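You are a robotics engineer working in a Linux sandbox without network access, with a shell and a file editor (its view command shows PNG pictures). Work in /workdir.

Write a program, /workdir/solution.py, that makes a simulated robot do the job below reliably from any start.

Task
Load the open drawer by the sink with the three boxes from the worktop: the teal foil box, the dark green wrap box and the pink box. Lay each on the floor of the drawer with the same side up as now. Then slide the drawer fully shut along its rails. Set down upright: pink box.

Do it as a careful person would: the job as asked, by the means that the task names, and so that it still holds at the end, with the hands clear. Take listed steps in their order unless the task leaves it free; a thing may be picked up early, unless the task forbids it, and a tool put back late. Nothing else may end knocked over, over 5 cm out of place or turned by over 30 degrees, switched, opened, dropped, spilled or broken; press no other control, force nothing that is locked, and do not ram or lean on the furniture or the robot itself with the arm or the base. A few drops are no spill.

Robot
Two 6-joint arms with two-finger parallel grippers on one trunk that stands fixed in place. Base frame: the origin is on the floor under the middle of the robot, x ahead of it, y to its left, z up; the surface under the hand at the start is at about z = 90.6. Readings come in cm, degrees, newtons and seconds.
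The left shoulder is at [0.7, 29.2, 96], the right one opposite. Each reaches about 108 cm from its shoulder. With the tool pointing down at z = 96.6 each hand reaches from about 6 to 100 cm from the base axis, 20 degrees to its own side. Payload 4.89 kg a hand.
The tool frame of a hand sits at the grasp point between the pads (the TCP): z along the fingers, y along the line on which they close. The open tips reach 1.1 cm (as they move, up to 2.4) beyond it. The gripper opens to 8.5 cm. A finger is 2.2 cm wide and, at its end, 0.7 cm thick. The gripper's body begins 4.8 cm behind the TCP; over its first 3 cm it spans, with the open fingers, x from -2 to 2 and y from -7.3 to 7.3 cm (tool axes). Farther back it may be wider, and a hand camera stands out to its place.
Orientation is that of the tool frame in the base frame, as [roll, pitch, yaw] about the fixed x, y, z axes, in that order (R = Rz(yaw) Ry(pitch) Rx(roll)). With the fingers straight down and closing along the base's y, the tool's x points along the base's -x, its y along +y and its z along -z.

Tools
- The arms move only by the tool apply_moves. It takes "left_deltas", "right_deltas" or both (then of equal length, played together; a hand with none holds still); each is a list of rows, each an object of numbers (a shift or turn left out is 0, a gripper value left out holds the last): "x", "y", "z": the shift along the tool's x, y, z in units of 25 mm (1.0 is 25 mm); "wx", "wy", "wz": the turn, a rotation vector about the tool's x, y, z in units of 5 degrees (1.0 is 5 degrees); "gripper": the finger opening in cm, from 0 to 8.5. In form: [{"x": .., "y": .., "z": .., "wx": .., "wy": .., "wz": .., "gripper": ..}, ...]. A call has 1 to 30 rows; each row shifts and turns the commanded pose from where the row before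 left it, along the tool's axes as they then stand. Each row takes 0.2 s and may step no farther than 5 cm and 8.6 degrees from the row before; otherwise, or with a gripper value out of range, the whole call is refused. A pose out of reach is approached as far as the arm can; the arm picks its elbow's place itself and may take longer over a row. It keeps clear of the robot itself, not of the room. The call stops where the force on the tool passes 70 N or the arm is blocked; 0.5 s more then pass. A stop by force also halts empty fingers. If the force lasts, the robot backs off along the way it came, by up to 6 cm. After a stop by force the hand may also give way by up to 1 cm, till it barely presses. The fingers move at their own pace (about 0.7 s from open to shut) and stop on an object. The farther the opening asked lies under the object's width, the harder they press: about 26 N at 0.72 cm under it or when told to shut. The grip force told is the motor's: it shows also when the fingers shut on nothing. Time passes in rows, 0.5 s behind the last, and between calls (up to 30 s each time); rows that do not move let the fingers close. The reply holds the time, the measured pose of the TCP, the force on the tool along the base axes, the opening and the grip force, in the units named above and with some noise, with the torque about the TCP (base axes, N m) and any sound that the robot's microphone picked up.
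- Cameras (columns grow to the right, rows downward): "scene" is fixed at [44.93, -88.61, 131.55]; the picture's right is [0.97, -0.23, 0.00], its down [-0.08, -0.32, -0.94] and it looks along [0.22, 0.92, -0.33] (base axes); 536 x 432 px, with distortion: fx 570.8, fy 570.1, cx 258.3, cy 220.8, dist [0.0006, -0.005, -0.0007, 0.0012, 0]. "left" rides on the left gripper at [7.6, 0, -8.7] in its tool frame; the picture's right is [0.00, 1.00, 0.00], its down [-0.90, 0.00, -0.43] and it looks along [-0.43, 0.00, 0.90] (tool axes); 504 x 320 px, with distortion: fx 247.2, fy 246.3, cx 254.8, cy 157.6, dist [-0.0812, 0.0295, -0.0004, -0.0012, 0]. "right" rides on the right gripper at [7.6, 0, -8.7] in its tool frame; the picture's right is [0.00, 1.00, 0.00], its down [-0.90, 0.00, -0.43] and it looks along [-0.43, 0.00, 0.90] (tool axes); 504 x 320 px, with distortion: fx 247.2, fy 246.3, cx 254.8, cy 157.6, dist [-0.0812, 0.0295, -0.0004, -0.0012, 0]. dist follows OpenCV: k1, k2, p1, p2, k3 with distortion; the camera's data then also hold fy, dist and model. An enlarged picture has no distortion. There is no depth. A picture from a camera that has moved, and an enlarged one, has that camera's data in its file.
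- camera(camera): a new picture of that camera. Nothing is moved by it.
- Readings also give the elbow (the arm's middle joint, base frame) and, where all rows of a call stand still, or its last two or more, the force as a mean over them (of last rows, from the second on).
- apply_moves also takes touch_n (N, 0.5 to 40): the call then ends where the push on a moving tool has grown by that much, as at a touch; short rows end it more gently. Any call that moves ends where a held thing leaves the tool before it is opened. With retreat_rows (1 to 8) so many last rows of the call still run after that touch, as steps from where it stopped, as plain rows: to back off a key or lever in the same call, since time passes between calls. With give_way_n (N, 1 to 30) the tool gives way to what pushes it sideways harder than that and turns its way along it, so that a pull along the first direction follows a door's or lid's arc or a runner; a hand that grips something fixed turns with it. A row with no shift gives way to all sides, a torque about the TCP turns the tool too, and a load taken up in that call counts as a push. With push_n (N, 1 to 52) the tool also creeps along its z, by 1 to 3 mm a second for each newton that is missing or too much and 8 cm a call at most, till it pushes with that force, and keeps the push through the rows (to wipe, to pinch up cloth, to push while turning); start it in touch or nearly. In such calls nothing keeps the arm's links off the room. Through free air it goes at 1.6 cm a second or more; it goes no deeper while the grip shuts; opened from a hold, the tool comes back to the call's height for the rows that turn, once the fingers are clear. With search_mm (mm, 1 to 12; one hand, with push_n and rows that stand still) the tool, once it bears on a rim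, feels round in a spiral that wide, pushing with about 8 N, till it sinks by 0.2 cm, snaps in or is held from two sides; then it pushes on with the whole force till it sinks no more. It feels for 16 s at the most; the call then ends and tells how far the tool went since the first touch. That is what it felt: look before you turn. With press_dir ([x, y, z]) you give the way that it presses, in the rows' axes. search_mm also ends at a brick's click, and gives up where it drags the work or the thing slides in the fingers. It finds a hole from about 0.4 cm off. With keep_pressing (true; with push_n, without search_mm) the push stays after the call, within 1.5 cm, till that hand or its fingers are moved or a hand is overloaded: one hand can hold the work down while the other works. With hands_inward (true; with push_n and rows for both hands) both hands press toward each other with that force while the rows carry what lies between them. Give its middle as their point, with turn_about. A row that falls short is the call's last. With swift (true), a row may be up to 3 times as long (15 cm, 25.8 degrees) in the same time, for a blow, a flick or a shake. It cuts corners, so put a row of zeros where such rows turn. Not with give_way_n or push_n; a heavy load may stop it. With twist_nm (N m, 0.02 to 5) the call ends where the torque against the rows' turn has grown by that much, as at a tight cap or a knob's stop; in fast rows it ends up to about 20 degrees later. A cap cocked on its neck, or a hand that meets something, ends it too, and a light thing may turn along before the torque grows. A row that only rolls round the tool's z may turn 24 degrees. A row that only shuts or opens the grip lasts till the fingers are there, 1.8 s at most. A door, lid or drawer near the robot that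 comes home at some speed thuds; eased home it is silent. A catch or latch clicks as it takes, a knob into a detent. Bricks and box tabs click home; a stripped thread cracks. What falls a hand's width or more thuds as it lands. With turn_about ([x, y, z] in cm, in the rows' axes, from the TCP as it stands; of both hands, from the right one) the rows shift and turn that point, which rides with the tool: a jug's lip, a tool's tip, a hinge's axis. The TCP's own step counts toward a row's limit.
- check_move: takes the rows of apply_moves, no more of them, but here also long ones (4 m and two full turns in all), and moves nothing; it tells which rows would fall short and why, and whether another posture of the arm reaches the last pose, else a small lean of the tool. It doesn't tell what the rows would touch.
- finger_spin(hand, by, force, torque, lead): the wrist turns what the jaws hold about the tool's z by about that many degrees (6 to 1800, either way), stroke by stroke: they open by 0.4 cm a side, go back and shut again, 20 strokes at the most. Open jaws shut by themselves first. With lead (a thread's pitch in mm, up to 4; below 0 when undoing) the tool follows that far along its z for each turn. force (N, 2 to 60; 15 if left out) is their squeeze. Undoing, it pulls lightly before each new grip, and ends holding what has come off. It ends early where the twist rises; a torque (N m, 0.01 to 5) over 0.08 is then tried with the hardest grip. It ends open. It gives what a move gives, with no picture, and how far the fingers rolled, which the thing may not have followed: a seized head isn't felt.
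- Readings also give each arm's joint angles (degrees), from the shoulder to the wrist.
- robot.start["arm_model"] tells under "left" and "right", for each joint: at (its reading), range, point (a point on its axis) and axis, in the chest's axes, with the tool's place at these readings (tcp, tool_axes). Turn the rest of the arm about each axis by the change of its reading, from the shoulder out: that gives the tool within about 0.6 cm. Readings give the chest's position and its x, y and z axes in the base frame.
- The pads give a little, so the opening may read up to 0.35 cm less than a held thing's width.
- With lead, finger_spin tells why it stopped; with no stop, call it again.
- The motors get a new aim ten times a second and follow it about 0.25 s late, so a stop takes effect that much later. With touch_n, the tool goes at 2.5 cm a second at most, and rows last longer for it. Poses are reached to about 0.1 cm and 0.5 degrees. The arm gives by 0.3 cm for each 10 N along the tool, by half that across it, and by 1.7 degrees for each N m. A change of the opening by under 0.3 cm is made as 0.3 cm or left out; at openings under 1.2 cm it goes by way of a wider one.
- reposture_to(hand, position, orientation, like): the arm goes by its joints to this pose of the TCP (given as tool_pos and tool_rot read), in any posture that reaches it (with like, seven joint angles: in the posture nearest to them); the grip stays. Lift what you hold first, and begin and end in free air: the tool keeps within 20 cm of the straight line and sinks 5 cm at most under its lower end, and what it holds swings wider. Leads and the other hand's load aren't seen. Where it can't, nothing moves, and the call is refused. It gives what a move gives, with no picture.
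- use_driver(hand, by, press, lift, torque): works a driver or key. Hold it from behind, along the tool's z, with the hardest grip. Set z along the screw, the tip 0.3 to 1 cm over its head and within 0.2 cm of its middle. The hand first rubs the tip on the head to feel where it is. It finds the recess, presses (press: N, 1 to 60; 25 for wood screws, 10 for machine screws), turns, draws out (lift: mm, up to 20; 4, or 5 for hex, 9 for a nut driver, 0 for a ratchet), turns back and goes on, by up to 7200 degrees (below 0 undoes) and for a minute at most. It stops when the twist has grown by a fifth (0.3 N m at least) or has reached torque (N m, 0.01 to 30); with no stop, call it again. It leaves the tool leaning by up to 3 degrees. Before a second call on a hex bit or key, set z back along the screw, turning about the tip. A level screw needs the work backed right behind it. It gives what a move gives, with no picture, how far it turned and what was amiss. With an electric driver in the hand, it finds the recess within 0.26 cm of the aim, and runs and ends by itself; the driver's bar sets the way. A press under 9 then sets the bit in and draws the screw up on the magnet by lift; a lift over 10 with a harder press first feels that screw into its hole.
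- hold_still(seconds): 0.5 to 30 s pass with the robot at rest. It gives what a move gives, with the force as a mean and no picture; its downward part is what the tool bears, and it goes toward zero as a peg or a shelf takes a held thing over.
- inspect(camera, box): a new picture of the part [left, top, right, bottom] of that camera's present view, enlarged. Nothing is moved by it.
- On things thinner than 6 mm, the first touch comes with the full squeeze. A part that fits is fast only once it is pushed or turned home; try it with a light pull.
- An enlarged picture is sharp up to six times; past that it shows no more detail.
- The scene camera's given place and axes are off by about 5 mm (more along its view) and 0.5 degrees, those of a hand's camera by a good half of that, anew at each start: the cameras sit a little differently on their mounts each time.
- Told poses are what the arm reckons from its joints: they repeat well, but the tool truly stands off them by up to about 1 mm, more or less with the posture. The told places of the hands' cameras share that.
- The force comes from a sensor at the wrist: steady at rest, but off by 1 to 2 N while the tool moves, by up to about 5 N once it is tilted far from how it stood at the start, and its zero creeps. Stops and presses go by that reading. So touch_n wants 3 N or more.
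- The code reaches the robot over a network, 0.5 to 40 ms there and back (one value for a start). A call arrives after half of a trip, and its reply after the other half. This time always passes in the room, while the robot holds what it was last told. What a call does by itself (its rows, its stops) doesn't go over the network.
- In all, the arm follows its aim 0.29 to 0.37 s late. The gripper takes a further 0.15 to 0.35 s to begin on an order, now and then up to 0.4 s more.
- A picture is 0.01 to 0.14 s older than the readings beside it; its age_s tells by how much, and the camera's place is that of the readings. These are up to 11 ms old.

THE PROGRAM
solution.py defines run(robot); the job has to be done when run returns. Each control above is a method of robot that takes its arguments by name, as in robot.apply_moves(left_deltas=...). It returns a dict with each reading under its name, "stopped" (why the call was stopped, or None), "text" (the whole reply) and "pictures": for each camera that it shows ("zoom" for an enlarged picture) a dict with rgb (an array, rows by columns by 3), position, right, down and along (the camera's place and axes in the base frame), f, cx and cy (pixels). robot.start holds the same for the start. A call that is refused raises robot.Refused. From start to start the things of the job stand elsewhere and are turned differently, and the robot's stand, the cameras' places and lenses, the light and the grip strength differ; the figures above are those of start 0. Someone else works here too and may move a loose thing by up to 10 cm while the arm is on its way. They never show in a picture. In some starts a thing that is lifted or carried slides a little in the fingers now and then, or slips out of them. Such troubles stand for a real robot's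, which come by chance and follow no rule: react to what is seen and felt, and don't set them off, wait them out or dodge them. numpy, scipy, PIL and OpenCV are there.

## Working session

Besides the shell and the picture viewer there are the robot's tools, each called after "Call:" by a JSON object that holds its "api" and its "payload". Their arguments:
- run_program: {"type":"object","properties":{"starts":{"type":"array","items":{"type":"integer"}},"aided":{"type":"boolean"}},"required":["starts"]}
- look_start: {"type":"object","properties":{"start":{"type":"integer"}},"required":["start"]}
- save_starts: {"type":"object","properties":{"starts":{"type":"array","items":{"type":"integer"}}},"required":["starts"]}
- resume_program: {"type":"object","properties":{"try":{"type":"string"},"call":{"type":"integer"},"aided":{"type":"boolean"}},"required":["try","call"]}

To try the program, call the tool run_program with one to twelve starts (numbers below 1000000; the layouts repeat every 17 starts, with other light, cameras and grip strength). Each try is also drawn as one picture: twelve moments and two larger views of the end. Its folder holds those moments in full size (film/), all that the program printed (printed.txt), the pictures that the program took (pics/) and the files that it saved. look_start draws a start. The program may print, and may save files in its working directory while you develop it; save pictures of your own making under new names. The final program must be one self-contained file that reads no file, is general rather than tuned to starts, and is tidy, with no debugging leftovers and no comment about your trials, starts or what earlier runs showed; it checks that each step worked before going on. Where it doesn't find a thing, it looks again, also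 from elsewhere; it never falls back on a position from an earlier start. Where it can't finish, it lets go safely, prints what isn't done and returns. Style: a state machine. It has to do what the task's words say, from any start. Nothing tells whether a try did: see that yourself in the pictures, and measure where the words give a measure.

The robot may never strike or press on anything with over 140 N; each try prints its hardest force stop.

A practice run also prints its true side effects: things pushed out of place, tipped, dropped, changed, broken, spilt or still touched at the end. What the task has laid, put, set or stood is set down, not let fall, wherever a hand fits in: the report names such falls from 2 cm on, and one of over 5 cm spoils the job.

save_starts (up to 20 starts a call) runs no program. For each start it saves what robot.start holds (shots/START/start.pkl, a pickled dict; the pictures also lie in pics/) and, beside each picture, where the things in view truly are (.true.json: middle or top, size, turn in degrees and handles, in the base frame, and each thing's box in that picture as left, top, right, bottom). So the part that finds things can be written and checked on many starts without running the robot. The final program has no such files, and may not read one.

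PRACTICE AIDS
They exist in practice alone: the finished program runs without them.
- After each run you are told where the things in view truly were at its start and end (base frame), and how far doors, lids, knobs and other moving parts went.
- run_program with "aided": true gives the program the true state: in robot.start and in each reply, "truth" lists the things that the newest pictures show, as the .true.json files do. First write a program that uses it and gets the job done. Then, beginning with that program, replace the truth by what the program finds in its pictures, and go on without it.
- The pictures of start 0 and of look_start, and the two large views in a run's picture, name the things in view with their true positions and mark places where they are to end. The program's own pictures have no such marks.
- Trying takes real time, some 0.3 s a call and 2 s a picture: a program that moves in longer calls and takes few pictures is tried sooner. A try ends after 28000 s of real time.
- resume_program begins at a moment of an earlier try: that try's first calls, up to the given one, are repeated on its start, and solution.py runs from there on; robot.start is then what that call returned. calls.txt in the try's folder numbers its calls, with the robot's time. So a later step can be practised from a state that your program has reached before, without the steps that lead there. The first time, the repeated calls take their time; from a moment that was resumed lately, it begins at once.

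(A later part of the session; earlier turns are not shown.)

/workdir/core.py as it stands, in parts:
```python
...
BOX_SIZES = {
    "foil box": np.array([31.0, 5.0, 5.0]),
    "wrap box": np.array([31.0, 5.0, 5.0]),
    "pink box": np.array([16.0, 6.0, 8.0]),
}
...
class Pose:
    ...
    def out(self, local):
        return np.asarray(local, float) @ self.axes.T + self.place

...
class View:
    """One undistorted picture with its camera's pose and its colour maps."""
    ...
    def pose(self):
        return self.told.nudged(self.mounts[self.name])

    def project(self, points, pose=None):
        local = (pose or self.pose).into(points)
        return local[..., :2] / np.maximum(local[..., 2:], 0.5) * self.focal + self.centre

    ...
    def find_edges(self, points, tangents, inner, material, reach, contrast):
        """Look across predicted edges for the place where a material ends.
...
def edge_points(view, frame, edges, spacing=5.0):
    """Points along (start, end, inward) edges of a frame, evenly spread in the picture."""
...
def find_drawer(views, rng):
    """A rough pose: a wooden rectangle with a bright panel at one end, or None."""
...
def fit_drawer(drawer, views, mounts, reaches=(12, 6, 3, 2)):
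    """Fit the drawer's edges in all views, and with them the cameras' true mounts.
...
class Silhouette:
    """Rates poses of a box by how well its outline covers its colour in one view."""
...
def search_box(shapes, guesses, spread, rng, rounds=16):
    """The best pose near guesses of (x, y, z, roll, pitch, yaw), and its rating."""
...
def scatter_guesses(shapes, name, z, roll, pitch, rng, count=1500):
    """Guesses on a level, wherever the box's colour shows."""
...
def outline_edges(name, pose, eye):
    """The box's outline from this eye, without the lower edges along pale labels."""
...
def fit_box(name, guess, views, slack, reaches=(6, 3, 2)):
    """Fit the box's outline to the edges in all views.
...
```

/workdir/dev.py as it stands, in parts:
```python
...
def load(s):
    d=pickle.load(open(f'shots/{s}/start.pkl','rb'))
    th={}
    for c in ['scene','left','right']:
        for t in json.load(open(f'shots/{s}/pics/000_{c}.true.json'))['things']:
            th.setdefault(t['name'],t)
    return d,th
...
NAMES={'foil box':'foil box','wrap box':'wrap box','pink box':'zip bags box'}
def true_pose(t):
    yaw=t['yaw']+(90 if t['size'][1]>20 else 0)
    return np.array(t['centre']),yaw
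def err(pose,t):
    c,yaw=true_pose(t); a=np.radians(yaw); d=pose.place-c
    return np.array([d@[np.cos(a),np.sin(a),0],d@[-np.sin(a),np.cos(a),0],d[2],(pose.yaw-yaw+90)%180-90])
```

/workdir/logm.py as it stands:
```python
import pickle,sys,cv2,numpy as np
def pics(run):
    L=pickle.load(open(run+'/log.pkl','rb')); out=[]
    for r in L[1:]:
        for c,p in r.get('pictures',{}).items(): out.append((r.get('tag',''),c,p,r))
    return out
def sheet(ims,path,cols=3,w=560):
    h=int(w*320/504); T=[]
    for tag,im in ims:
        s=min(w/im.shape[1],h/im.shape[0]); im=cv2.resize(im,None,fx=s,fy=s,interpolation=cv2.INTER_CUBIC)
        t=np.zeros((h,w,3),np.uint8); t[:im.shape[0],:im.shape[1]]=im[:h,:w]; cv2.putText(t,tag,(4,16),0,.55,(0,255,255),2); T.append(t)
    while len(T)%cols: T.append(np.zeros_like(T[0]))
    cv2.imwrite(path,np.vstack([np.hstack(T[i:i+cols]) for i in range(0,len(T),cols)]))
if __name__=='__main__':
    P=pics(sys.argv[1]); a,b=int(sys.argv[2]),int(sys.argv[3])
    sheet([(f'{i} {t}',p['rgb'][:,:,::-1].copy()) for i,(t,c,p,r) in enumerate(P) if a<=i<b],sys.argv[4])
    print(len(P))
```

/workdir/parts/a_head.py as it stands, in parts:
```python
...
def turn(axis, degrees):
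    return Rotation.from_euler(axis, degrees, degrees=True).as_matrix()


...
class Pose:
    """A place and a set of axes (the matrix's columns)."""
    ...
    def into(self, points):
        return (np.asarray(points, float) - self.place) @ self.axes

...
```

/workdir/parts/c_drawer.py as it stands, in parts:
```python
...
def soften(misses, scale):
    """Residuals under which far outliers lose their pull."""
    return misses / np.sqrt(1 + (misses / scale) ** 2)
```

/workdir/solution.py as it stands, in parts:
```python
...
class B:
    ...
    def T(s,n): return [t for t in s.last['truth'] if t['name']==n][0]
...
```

View /workdir/v/a.png

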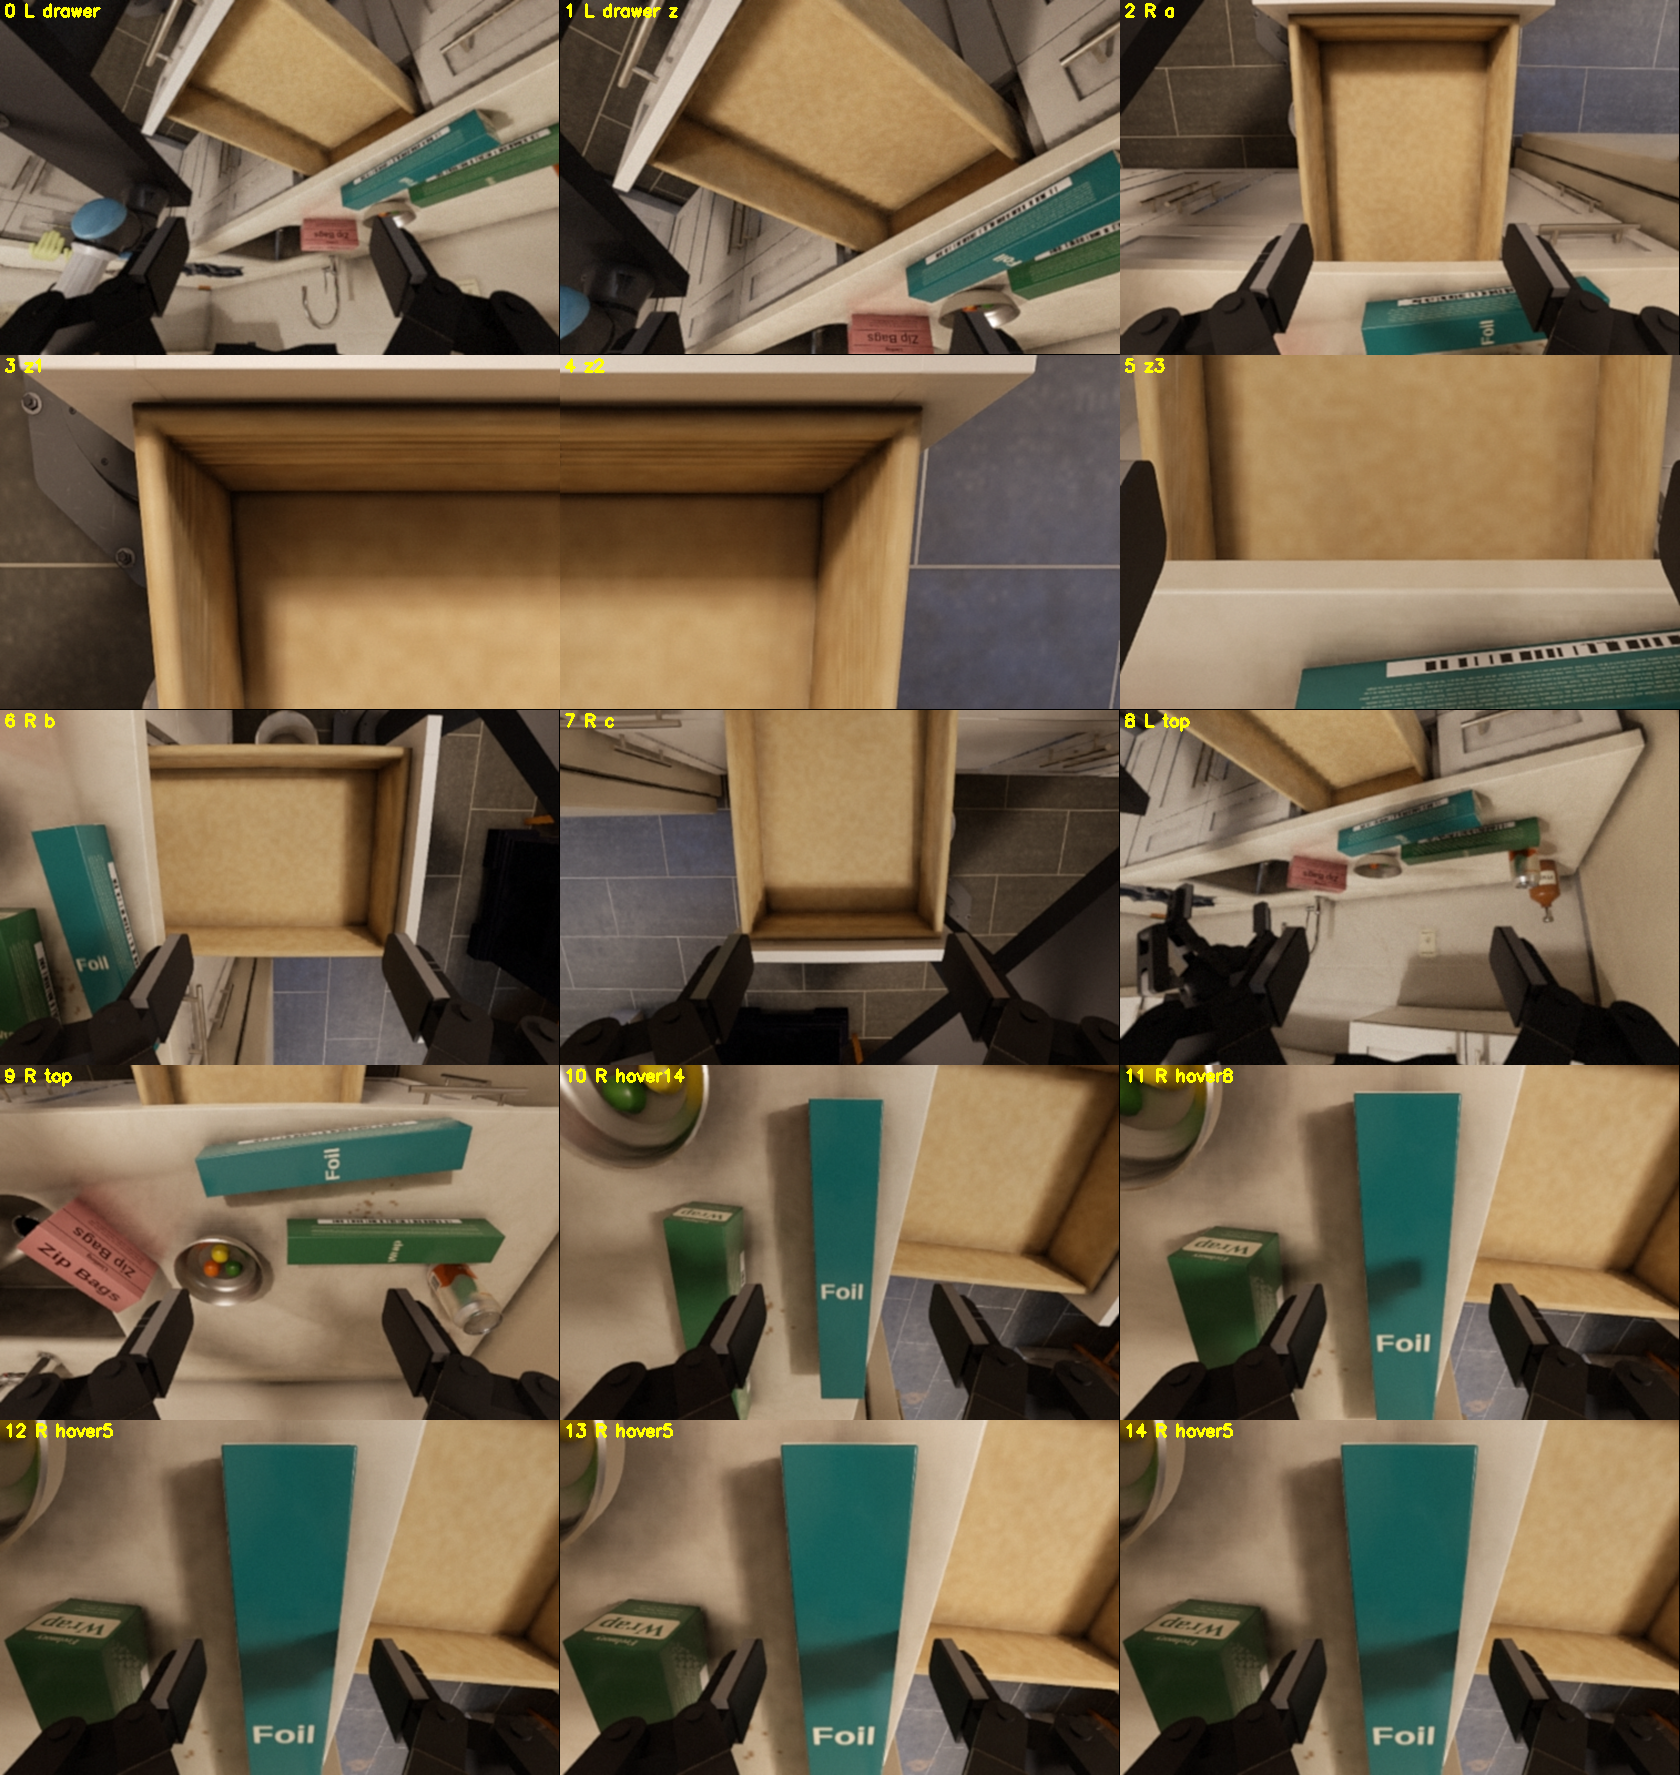

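View /workdir/v/b.png

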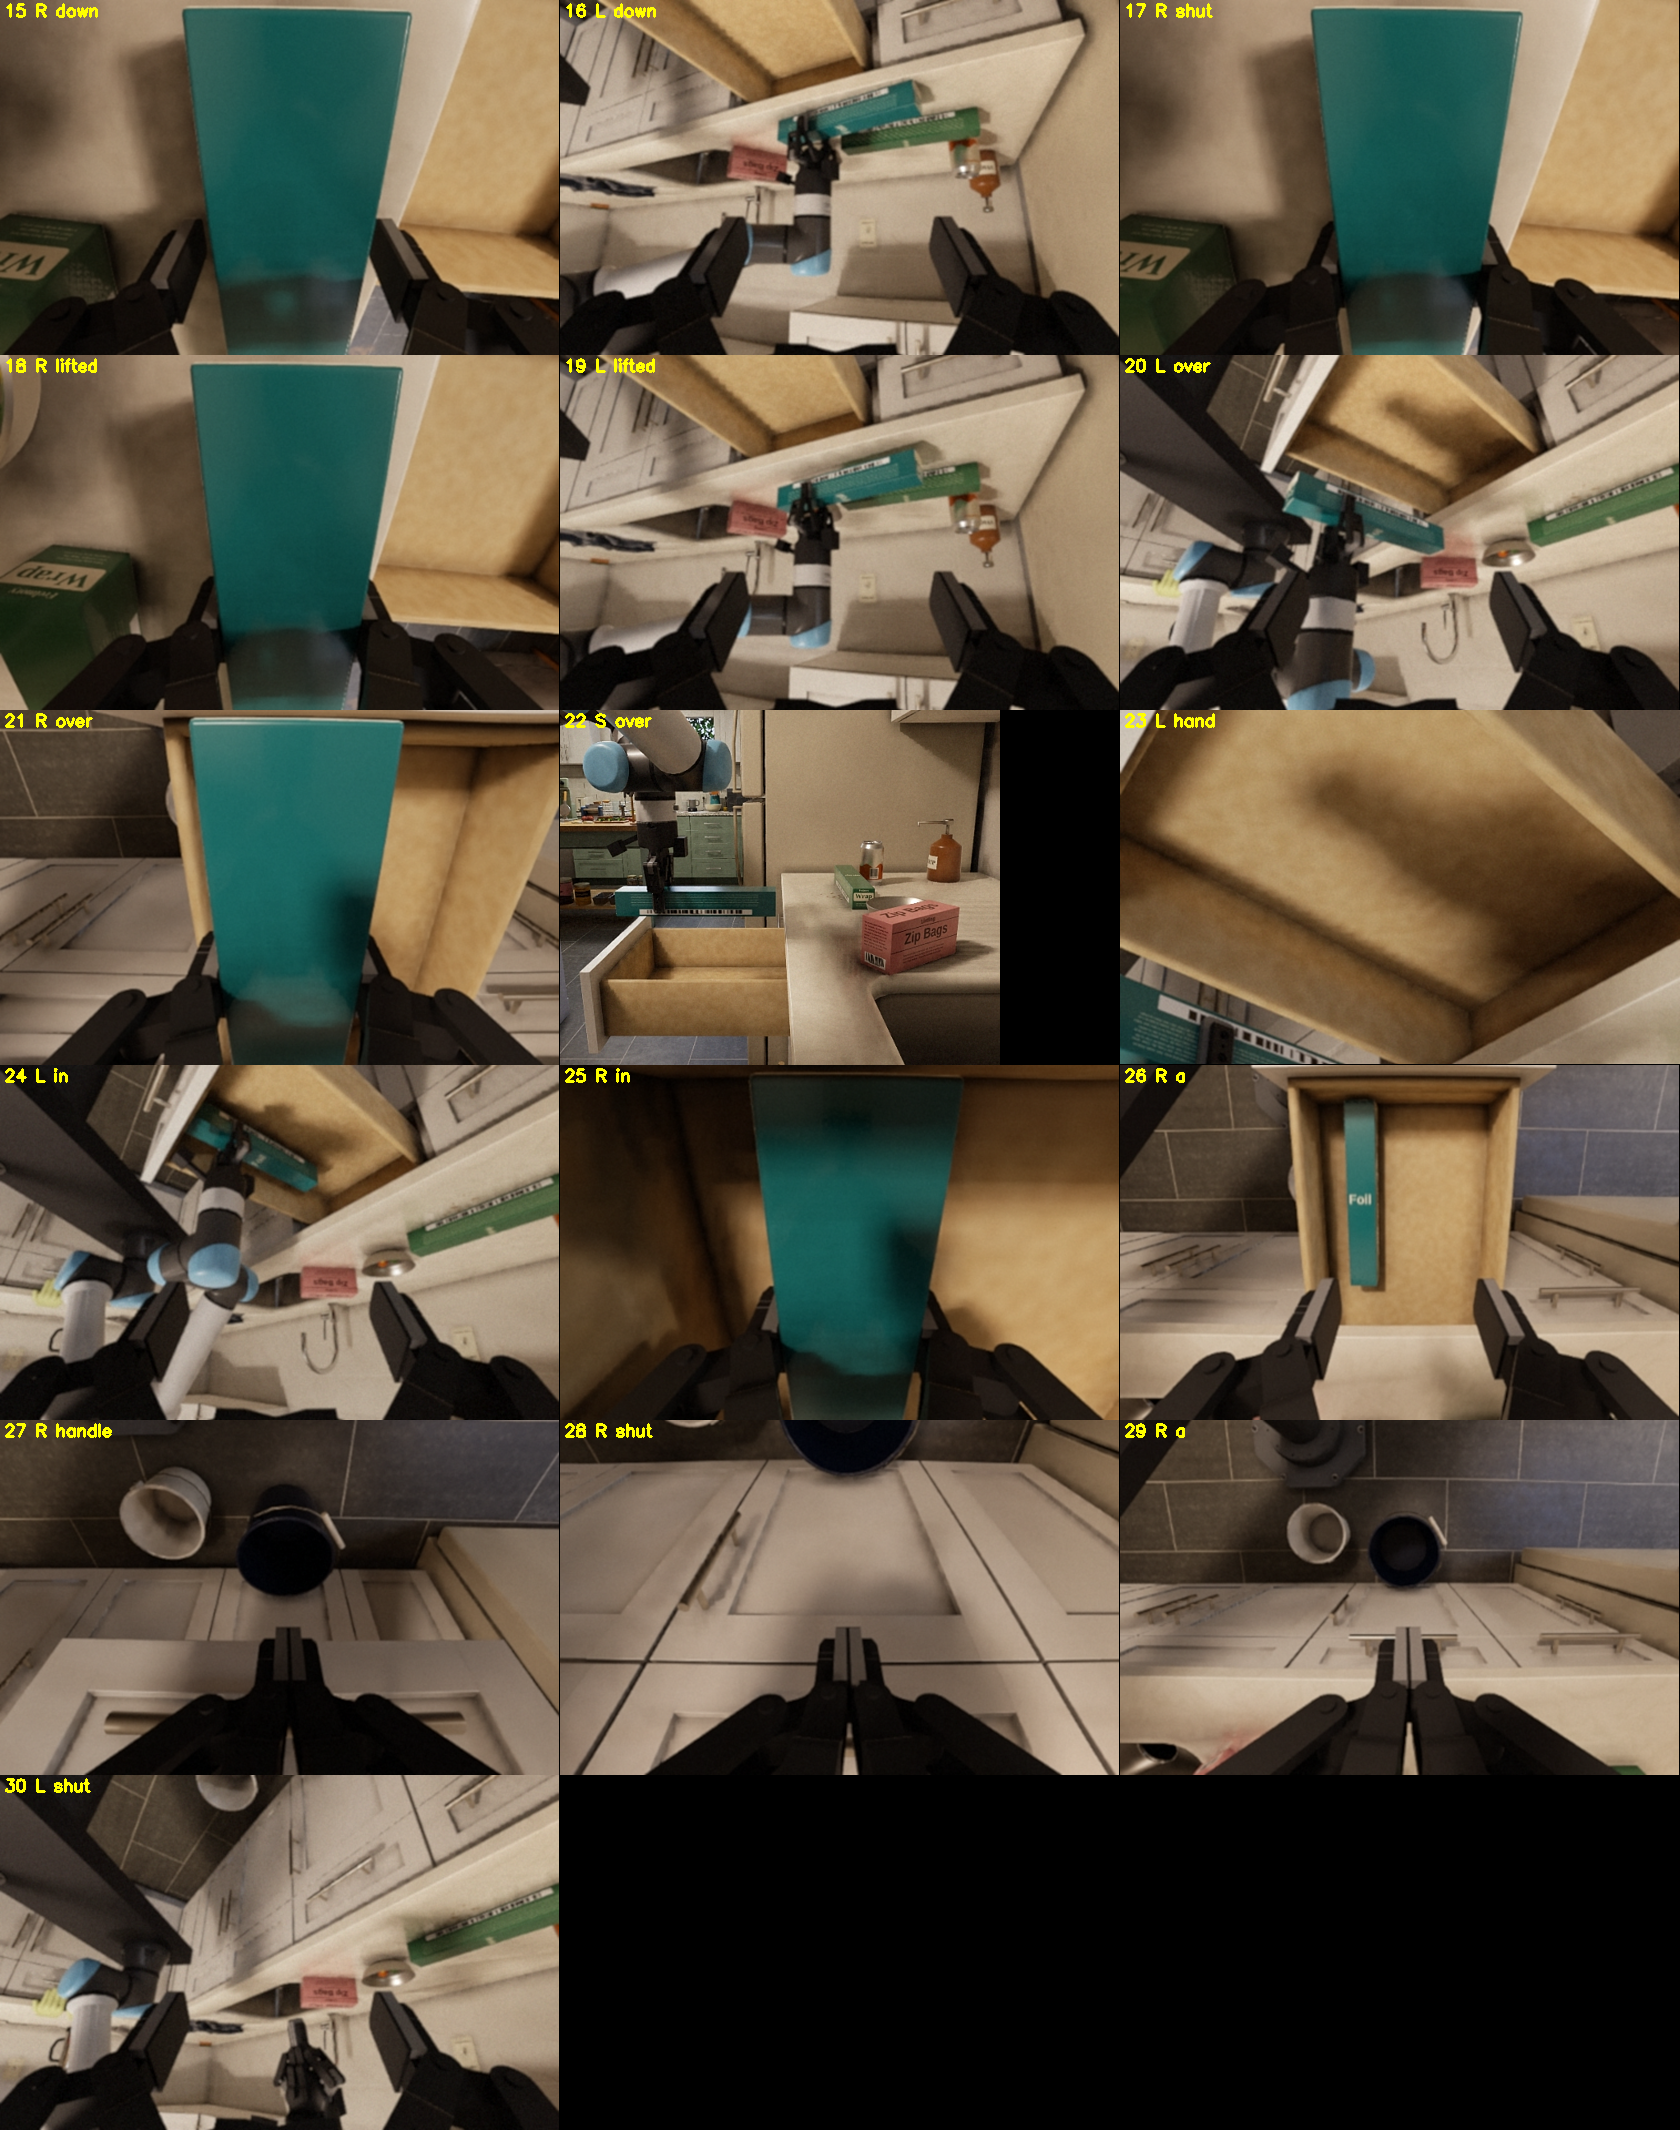

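```bash
cd /workdir && cat > t_run.py <<'EOF'
from dev import *
from logm import pics
import core as S, time, sys
rng=np.random.default_rng(0)
P=pics('runs/003_start4'); d,th=load(4)
m={c:np.zeros(6) for c in('left','right','scene')}
V_=lambda i:S.View(P[i][1],P[i][2],m)
vs=[S.View(c,d['pictures'][c],m) for c in ('left','right')]
dr=S.find_drawer(vs,rng); c=np.array(th['wrap cabinet drawer inside']['top'])
dr,sh=S.fit_drawer(dr,vs,m)
def show(d2,sh):
    e2=d2.pose.place-c; print(np.array([e2@U,e2@V,e2[2],d2.pose.yaw,d2.edge,sh]),m)
show(dr,sh)
dr,sh=S.fit_drawer(dr,vs+[V_(i) for i in(0,2,6,7,8)],m); show(dr,sh)
for ids in [(9,),(8,9),(10,),(11,),(12,),(15,),(15,16),(26,),(24,25)]:
    vs=[V_(i) for i in ids]; T={t['name']:t for t in P[ids[0]][3]['truth']}
    for n in S.BOX_SIZES:
        if NAMES[n] not in T: continue
        sh=[S.Silhouette(v,n) for v in vs]
        z=T[NAMES[n]]['centre'][2]-c[2]+dr.pose.place[2]
        g=S.scatter_guesses(sh,n,z,0,0,rng)
        if g is None: print(ids,'   ',n,'none'); continue
        p,r=S.search_box(sh,g,[2,2,0,0,0,6],rng); t1=time.time()
        q,share,sd=S.fit_box(n,p,vs,S.RESTING)
        print(ids,'   ',n,err(p,T[NAMES[n]]),round(r,2),err(q,T[NAMES[n]]),round(share,2),sd[[0,1,5]])
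EOF
python3 t_run.py
python3 - <<'EOF'
import sys; sys.path.insert(0,'/workdir')
import os; os.chdir('/workdir')
from dev import *
for s in range(17):
    d,th=load(s); c=np.array(th['wrap cabinet drawer inside']['top'])
    o=f'{s:2d} c={c[:2]} '
    for n in ['foil box','wrap box','zip bags box','scrap bowl']:
        if n not in th: o+=f' {n[:4]} --'; continue
        p,y=true_pose(th[n]); q=p-c
        o+=f" {n[:4]} ({q@U:5.1f},{q@V:5.1f}) {(y-45+90)%180-90:4.0f} r{np.hypot(p[0]-6,p[1]+42):3.0f} |"
    print(o, [n for n in th if n not in('foil box','wrap box','zip bags box','scrap bowl','lemon end','carrot top','cucumber end','wrap cabinet drawer','wrap cabinet drawer inside')])
EOF
```

```text
[ -0.12  -0.07  -0.19 134.99 -13.41   0.95] {'left': array([ 0.05,  0.07, -0.19, -0.1 , -0.07, -0.01]), 'right': array([-0.05, -0.08,  0.21,  0.02, -0.14, -0.07]), 'scene': array([0., 0., 0., 0., 0., 0.])}
[ -0.08  -0.03  -0.02 135.01 -13.42   0.88] {'left': array([ 0.04,  0.1 , -0.35, -0.13,  0.03,  0.11]), 'right': array([-0.17, -0.09,  0.31, -0.03,  0.09, -0.06]), 'scene': array([0., 0., 0., 0., 0., 0.])}
(9,)     foil box [ 0.17  0.11 -0.02 -0.2 ] 0.91 [ 0.24 -0.07 -0.03 -0.31] 0.62 [0.08 0.06 0.28]
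(9,)     wrap box [ 0.31 -0.02 -0.02  0.37] 0.87 [ 0.37 -0.14 -0.02 -0.34] 0.82 [0.13 0.09 0.35]
(9,)     pink box [-0.37  0.41 -0.02 -5.34] 0.91 [-0.07  0.18 -0.04 -0.96] 0.99 [0.05 0.11 0.78]
(8, 9)     foil box [ 0.28  0.23 -0.02  0.2 ] 1.75 [ 0.22 -0.07 -0.05 -0.19] 0.66 [0.08 0.05 0.27]
(8, 9)     wrap box [ 0.35 -0.1  -0.02  0.07] 1.63 [ 0.3  -0.12 -0.05 -0.37] 0.75 [0.12 0.09 0.35]
(8, 9)     pink box [-0.37  0.43 -0.02 -4.97] 1.72 [-0.07  0.17 -0.05 -0.88] 0.97 [0.05 0.11 0.76]
(10,)     foil box [ 0.7  -0.06 -0.02  0.02] 1.03 [ 0.44 -0.05 -0.03  0.1 ] 0.69 [0.18 0.04 0.24]
(10,)     wrap box [-0.53  0.45 -0.02 -2.58] 0.71 [-0.04 -0.25 -0.02 -0.03] 0.35 [0.12 0.1  0.53]
(10,)     pink box none
(11,)     foil box [ 0.52 -0.15 -0.02  0.19] 1.04 [-0.12 -0.05 -0.03 -0.15] 0.77 [0.02 0.05 0.24]
(11,)     wrap box [ 0.32 -0.37 -0.02  0.13] 0.76 [ 0.05 -0.41 -0.02  0.18] 0.43 [0.08 0.15 0.68]
(11,)     pink box none
(12,)     foil box [ 0.39 -0.15 -0.02  0.18] 1.04 [ 0.06 -0.04 -0.05 -0.7 ] 0.43 [5.   0.08 0.34]
(12,)     wrap box [10.99  3.63 -0.02 22.08] 0.69 [10.99  3.63 -0.02 22.08] 0.0 [ 5.  5. 15.]
(12,)     pink box none
(15,)     foil box [ 0.17 -0.09 -0.02  0.04] 1.05 [-0.05  0.04 -0.02 -0.17] 0.33 [4.93 0.11 0.64]
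(15,)     wrap box [ 4.84 -3.09 -0.02 31.8 ] 0.77 [ 4.84 -3.09 -0.02 31.8 ] 0.0 [ 5.  5. 15.]
(15,)     pink box none
(15, 16)     foil box [ 0.24  0.18 -0.02 -1.45] 1.77 [-0.41 -0.26 -0.01  0.05] 0.49 [0.23 0.07 0.29]
(15, 16)     wrap box [ 0.12 -0.5  -0.02  2.85] 1.58 [ 0.22 -0.88 -0.02 -2.04] 0.46 [0.12 0.32 1.67]
(15, 16)     pink box [-0.81  1.09 -0.02 -6.64] 0.83 [ 0.19  0.92 -0.02 -4.58] 0.79 [0.22 0.41 4.05]
(26,)     foil box [-1.98  0.39 -0.02 -0.21] 0.97 [-2.32 -0.16 -0.02  0.64] 0.55 [0.1  0.07 0.43]
(26,)     wrap box none
(26,)     pink box none
(24, 25)     foil box [ 0.05  0.28 -0.02 -0.2 ] 1.53 [ 0.28  0.21 -0.04  0.19] 0.48 [0.27 0.07 0.35]
(24, 25)     wrap box [ 0.08  1.46 -0.02 -8.89] 0.8 [-0.36 -0.55 -0.02 -0.34] 0.91 [0.19 0.28 1.47]
(24, 25)     pink box [-0.63  0.78 -0.02  8.77] 0.89 [-0.49  1.24 -0.02  6.78] 0.9 [0.16 0.54 3.61]
 0 c=[55.7 -2.2]  foil (-26.1, 12.2)    0 r 82 | wrap (-31.5, 25.3)    0 r 97 | zip  (-29.8,-19.6)  -73 r 57 | scra (-37.1, -0.7)  -90 r 77 | []
 1 c=[59.2  1.4]  foil (-26.2,  6.4)    0 r 82 | wrap (-31.6, 19.3)    0 r 96 | zip  (-28.6,-23.3)   47 r 57 | scra -- []
 2 c=[55.7 -2.2]  foil (-20.0,  7.8)  -12 r 76 | wrap (-31.5, 18.2)    0 r 90 | zip  (-31.0,-22.7)  -90 r 56 | scra (-37.1, -7.8)  -90 r 71 | []
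 3 c=[55.7 -2.2]  foil (-26.0,  6.1)    0 r 77 | wrap (-31.5, 19.1)    0 r 91 | zip  (-31.1,-21.9)  -90 r 56 | scra (-37.1, -6.9)  -90 r 72 | []
 4 c=[59.2 -5.7]  foil (-18.8, 10.3)    7 r 80 | wrap (-31.6, 20.7)    0 r 95 | zip  (-33.4,-23.5)  -56 r 60 | scra -- []
 5 c=[62.8 -2.2]  foil (-21.2,  8.9)   13 r 84 | wrap (-31.5, 19.5)    0 r 98 | zip  (-28.8,-21.4)   63 r 62 | scra -- []
 6 c=[55.7 -2.2]  foil (-20.3,  7.8)   -4 r 76 | wrap (-31.6, 20.6)    0 r 92 | zip  (-32.4,-22.2)  -22 r 57 | scra (-37.1, -5.4)  -90 r 73 | ['kitchen tap spout']
 7 c=[62.8 -2.2]  foil (-21.4,  4.9)   -6 r 81 | wrap (-31.5, 20.4)    0 r 99 | zip  (-28.8,-21.4)  -82 r 62 | scra (-37.1, -5.7)  -90 r 80 | []
 8 c=[55.7 -2.2]  foil (-26.1,  8.0)    0 r 79 | wrap (-31.5, 20.9)    0 r 93 | zip  (-31.0,-20.0)  -90 r 58 | scra (-37.1, -5.1)  -90 r 73 | []
 9 c=[59.2  1.4]  foil (-20.9, 12.6)    9 r 86 | wrap (-31.6, 20.4)    0 r 97 | zip  (-31.3,-24.0)   12 r 59 | scra (-37.1, -5.6)  -90 r 77 | []
10 c=[55.7 -2.2]  foil (-26.0,  4.9)    0 r 76 | wrap (-31.5, 18.0)    0 r 90 | zip  (-32.0,-23.8)  -61 r 56 | scra (-37.1, -8.1)  -90 r 71 | []
11 c=[55.7 -2.2]  foil (-26.1,  4.7)    0 r 76 | wrap (-31.6, 17.7)    0 r 90 | zip  (-30.3,-23.6)  -60 r 54 | scra (-37.1, -8.2)  -90 r 71 | []
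12 c=[62.8 -2.2]  foil (-26.1,  6.9)    0 r 84 | wrap (-31.5, 19.8)    0 r 98 | zip  (-30.3,-24.7)   87 r 61 | scra (-37.0, -6.2)  -90 r 79 | []
13 c=[55.7 -2.2]  foil (-26.1,  8.8)    0 r 79 | wrap (-31.6, 21.8)    0 r 93 | zip  (-31.2,-22.8)  -17 r 56 | scra (-37.1, -4.1)  -90 r 74 | []
14 c=[59.2 -5.7]  foil (-23.6, 10.6)    6 r 82 | wrap (-31.6, 19.0)    0 r 93 | zip  (-28.8,-24.7)   59 r 56 | scra (-37.1, -6.9)  -90 r 75 | []
15 c=[55.7 -2.2]  foil (-26.1,  7.0)    0 r 78 | wrap (-31.5, 19.9)    0 r 92 | zip  (-28.7,-22.6)  -78 r 54 | scra (-37.1, -6.1)  -90 r 72 | []
16 c=[62.8 -2.2]  foil (-26.0,  5.2)    0 r 83 | wrap (-31.5, 18.2)    0 r 97 | zip  (-32.1,-24.3)   51 r 62 | scra (-37.1, -7.8)  -90 r 78 | []
```

```bash
cd /workdir && cat >> dev.py <<'EOF'
def overlay(S,view,items=(),scale=2,maps=None):
    im=np.clip(view.rgb,0,255).astype(np.uint8)[:,:,::-1].copy()
    if maps: im=(np.dstack([view.maps[m] for m in maps])*255).astype(np.uint8)
    im=cv2.resize(im,None,fx=scale,fy=scale,interpolation=cv2.INTER_CUBIC)
    for name,pose,col in items:
        half=S.BOX_SIZES[name]/2
        for a,b,_,_ in S.CUBOID:
            pts=pose.out(a*half+np.linspace(0,1,30)[:,None]*(b-a)*half)
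            pts=pts[view.pose.into(pts)[:,2]>1]
            if len(pts)>1: cv2.polylines(im,[np.round(((view.project(pts)+.5)*scale-.5)*16).astype(np.int32)],False,col,1,cv2.LINE_AA,4)
    return im
def tpose(S,t):
    c,y=true_pose(t); return S.Pose(c,S.turn('z',y))
EOF
cat > t_run2.py <<'EOF'
exec(open('t_run.py').read().split('for ids')[0])
ims=[]
for i in (12,26,9):
    v=V_(i); T={t['name']:t for t in P[i][3]['truth']}; print(T['foil box'])
    p=tpose(S,T['foil box']); q,share,sd=S.fit_box('foil box',p,[v],S.RESTING); print(err(q,T['foil box']),share,sd)
    ims.append(np.hstack([overlay(S,v,[('foil box',p,(0,0,255))],1.7),overlay(S,v,[('foil box',q,(0,255,255))],1.7,maps=['foil box','wrap box','pink box'])]))
cv2.imwrite('v/a.png',np.vstack(ims))
EOF
python3 t_run2.py
```

```text
[ -0.12  -0.07  -0.19 134.99 -13.41   0.95] {'left': array([ 0.05,  0.07, -0.19, -0.1 , -0.07, -0.01]), 'right': array([-0.05, -0.08,  0.21,  0.02, -0.14, -0.07]), 'scene': array([0., 0., 0., 0., 0., 0.])}
[ -0.08  -0.03  -0.02 135.01 -13.42   0.88] {'left': array([ 0.04,  0.1 , -0.35, -0.13,  0.03,  0.11]), 'right': array([-0.17, -0.09,  0.31, -0.03,  0.09, -0.06]), 'scene': array([0., 0., 0., 0., 0., 0.])}
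{'name': 'foil box', 'centre': [79.8, -11.7, 93.9], 'size': [5.0, 31.0, 5.0], 'yaw': 142.0, 'tilt': 0, 'foot_top_z': [91.4, 96.4]}
[-0.13 -0.22 -0.01  0.03] 0.6615384615384615 [0.02 0.05 0.08 0.2  0.2  0.27]
{'name': 'foil box', 'centre': [51.6, -8.1, 75.7], 'size': [5.0, 31.0, 5.0], 'yaw': 44.0, 'tilt': 0, 'foot_top_z': [73.2, 78.3]}
[ 0.2  -0.14 -0.    0.6 ] 0.5283018867924528 [0.14 0.06 0.08 0.2  0.2  0.42]
{'name': 'foil box', 'centre': [79.8, -11.7, 93.9], 'size': [5.0, 31.0, 5.0], 'yaw': 142.0, 'tilt': 0, 'foot_top_z': [91.4, 96.4]}
[ 0.25 -0.08 -0.01 -0.26] 0.647887323943662 [0.08 0.06 0.08 0.2  0.2  0.28]
```

View /workdir/v/a.png

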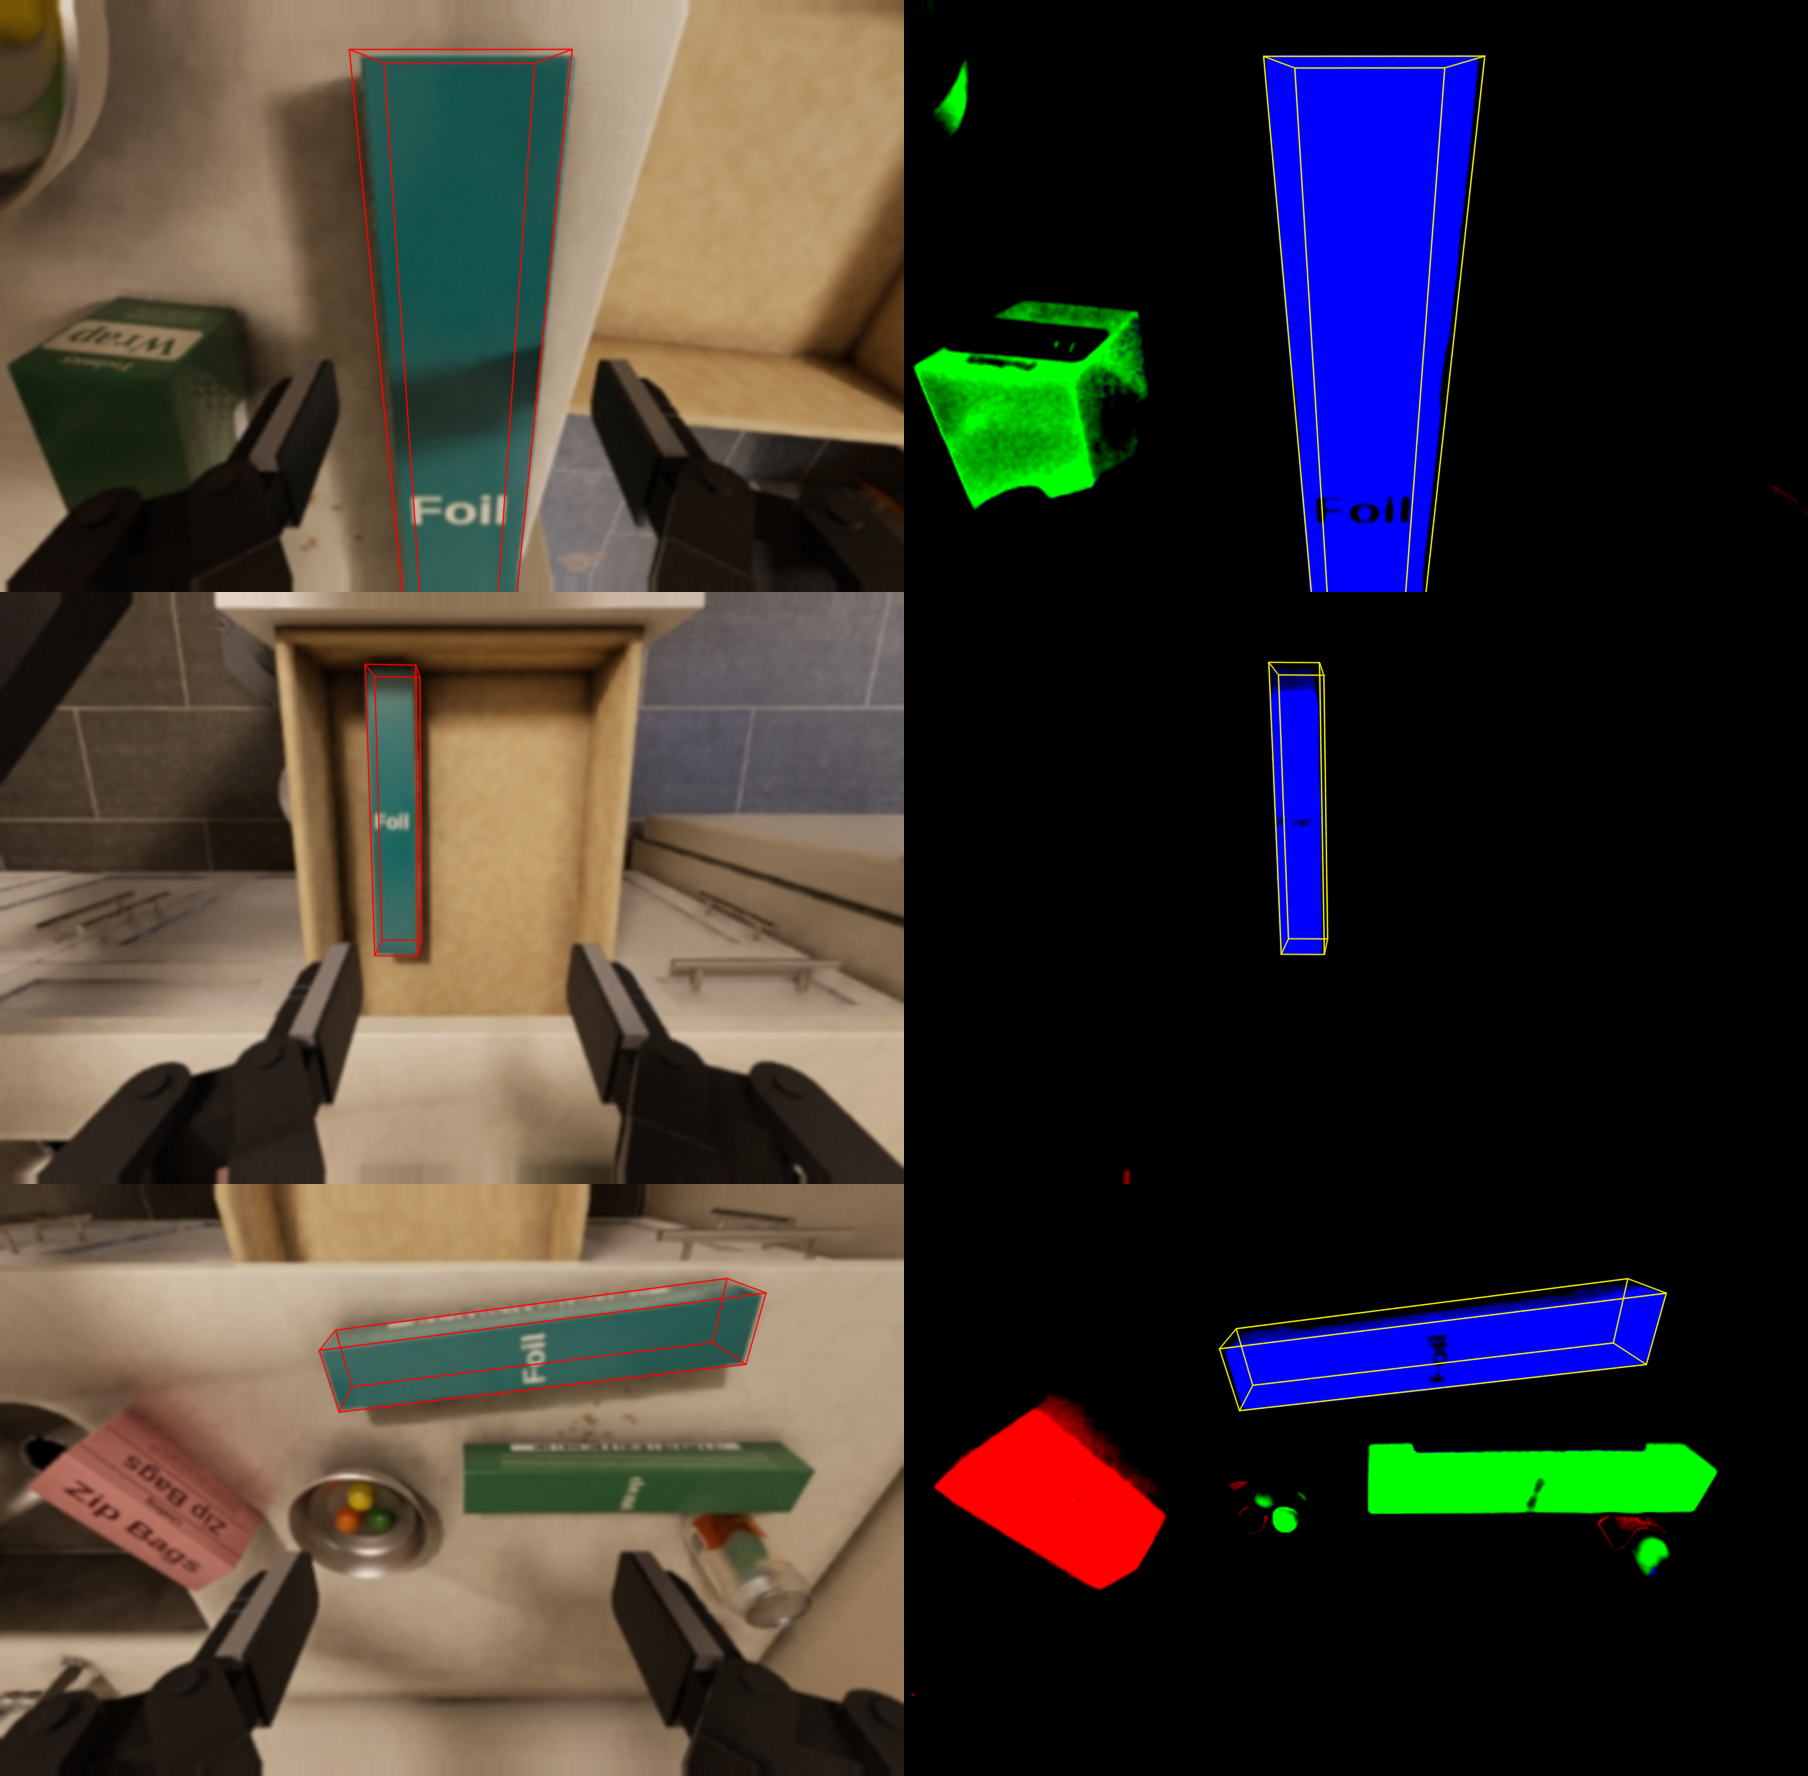

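```bash
cd /workdir && cat t_dim.py; cat > t_dim2.py <<'EOF'
exec(open('t_run.py').read().split('for ids')[0])
from scipy.optimize import least_squares
for n,ids in (('foil box',(0,2,6,8,9,10,11,12,15,16)),('wrap box',(0,6,8,9,10,11,12,16)),('pink box',(0,8,9,16))):
    vs=[V_(i) for i in ids]; T={t['name']:t for t in P[9][3]['truth']}
    p=tpose(S,T[NAMES[n]]); size0=S.BOX_SIZES[n].copy(); x=np.zeros(6)
    def mk(x):
        size=size0+x[3:6]
        return S.Pose(p.out([x[0],x[1],x[5]/2]),p.axes@S.turn('z',x[2])),size
    for it in range(4):
        pose,size=mk(x); S.BOX_SIZES[n]=size; marks=[]
        for v in vs:
            near=np.clip(30/np.linalg.norm(v.pose.place-pose.place),1,3)
            loc,tan,inn=S.edge_points(v,pose,S.outline_edges(n,pose,v.pose.place),4*near)
            f,px,nr,cnt=v.find_edges(pose.out(loc),tan,inn,n,round(3*near),.3)
            marks.append((v,loc[f]/size,px,nr/near))
        def res(x):
            pose,size=mk(x)
            return S.soften(np.concatenate([np.sum(nr*(v.project(pose.out(l*size))-px),1) for v,l,px,nr in marks]),1.)
        r=least_squares(res,x); x=r.x
    print(n,x[:3],mk(x)[1],np.std(r.fun),np.sqrt(np.diag(np.linalg.inv(r.jac.T@r.jac))))
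EOF
python3 t_dim2.py
```

```text
from dev import *
from logm import pics
import core as S
from scipy.optimize import least_squares
m={c:np.zeros(6) for c in('left','right')}
VS=[]
for s in range(57):
    d,th=load(s); c=np.array(th['wrap cabinet drawer inside']['top'])
    for n in m: VS.append((S.View(n,d['pictures'][n],m),S.Pose(c,S.turn('z',135))))
P=pics('runs/003_start4')
for i in (0,1,2,3,4,5,6,7,8,9): VS.append((S.View('left',P[i][2],m),S.Pose(np.array([59.2,-5.7,73.2]),S.turn('z',135))))
E={'rim-':('wood',(-8,-16,10.3),(16,-16,10.3),(0,1,0),lambda e:e[1]>-15),
'rim+':('wood',(-8,16,10.3),(16,16,10.3),(0,-1,0),lambda e:e[1]<15),
'bot-':('wood',(-8,-16,-1),(16,-16,-1),(0,1,0),lambda e:e[1]<-17),
'bot+':('wood',(-8,16,-1),(16,16,-1),(0,-1,0),lambda e:e[1]>17),
'back':('light',(21.2,-18,14),(21.2,18,14),(1,0,0),lambda e:True),
'face':('light',(23.1,-18,14),(23.1,18,14),(-1,0,0),lambda e:e[0]<22),
'end+':('light',(21.7,19,14),(22.6,19,14),(0,-1,0),lambda e:e[1]<18),
'end-':('light',(21.7,-19,14),(22.6,-19,14),(0,1,0),lambda e:e[1]>-18),
'wt_under':('wood',(-13.5,-11,14.4),(-13.5,11,14.4),(1,0,0),lambda e:e[0]>-12),
'wt_top':('wood',(-13.5,-11,18.2),(-13.5,11,18.2),(1,0,0),lambda e:e[0]<-14.5)}
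for k,(mat,a,b,inw,ok) in E.items():
    off=np.zeros(3); inw=np.abs(inw)*1.
    for reach in(8,4):
        M=[]
        for v,fr in VS:
            if not ok(fr.into(v.pose.place)): continue
            l,t,i=S.edge_points(v,fr,[(a+off,b+off,E[k][3])])
            f,px,n,c=v.find_edges(fr.out(l),t,i,mat,reach,.2)
            if f.sum()>=2: M.append((v,fr,l[f]-off,px,n))
        res=lambda x:np.array([np.median(np.sum(n*(v.project(fr.out(l+x[0]*inw+x[1]*Z))-px),1)) for v,fr,l,px,n in M])
        r=least_squares(lambda x:np.append(res(x),x*.1),[0,0],loss='soft_l1',f_scale=2); off=r.x[0]*inw+r.x[1]*Z
    sd=np.sqrt(np.diag(np.linalg.inv(r.jac.T@r.jac)))*res(r.x).std()
    print(k,len(M),np.array(a)+off,'sd',sd,'res',res(r.x).std())
[ -0.12  -0.07  -0.19 134.99 -13.41   0.95] {'left': array([ 0.05,  0.07, -0.19, -0.1 , -0.07, -0.01]), 'right': array([-0.05, -0.08,  0.21,  0.02, -0.14, -0.07]), 'scene': array([0., 0., 0., 0., 0., 0.])}
[ -0.08  -0.03  -0.02 135.01 -13.42   0.88] {'left': array([ 0.04,  0.1 , -0.35, -0.13,  0.03,  0.11]), 'right': array([-0.17, -0.09,  0.31, -0.03,  0.09, -0.06]), 'scene': array([0., 0., 0., 0., 0., 0.])}
foil box [ 0.03 -0.11 -0.22] [30.72  4.9   4.79] 0.38541859000035067 [0.02 0.01 0.05 0.04 0.02 0.02]
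wrap box [-0.02 -0.02 -0.27] [30.71  4.95  4.71] 0.4210218155096786 [0.03 0.03 0.1  0.05 0.04 0.04]
pink box [-0.14 -0.06 -0.37] [15.72  7.01  7.45] 0.4644012643144493 [0.03 0.1  0.46 0.07 0.19 0.11]
```

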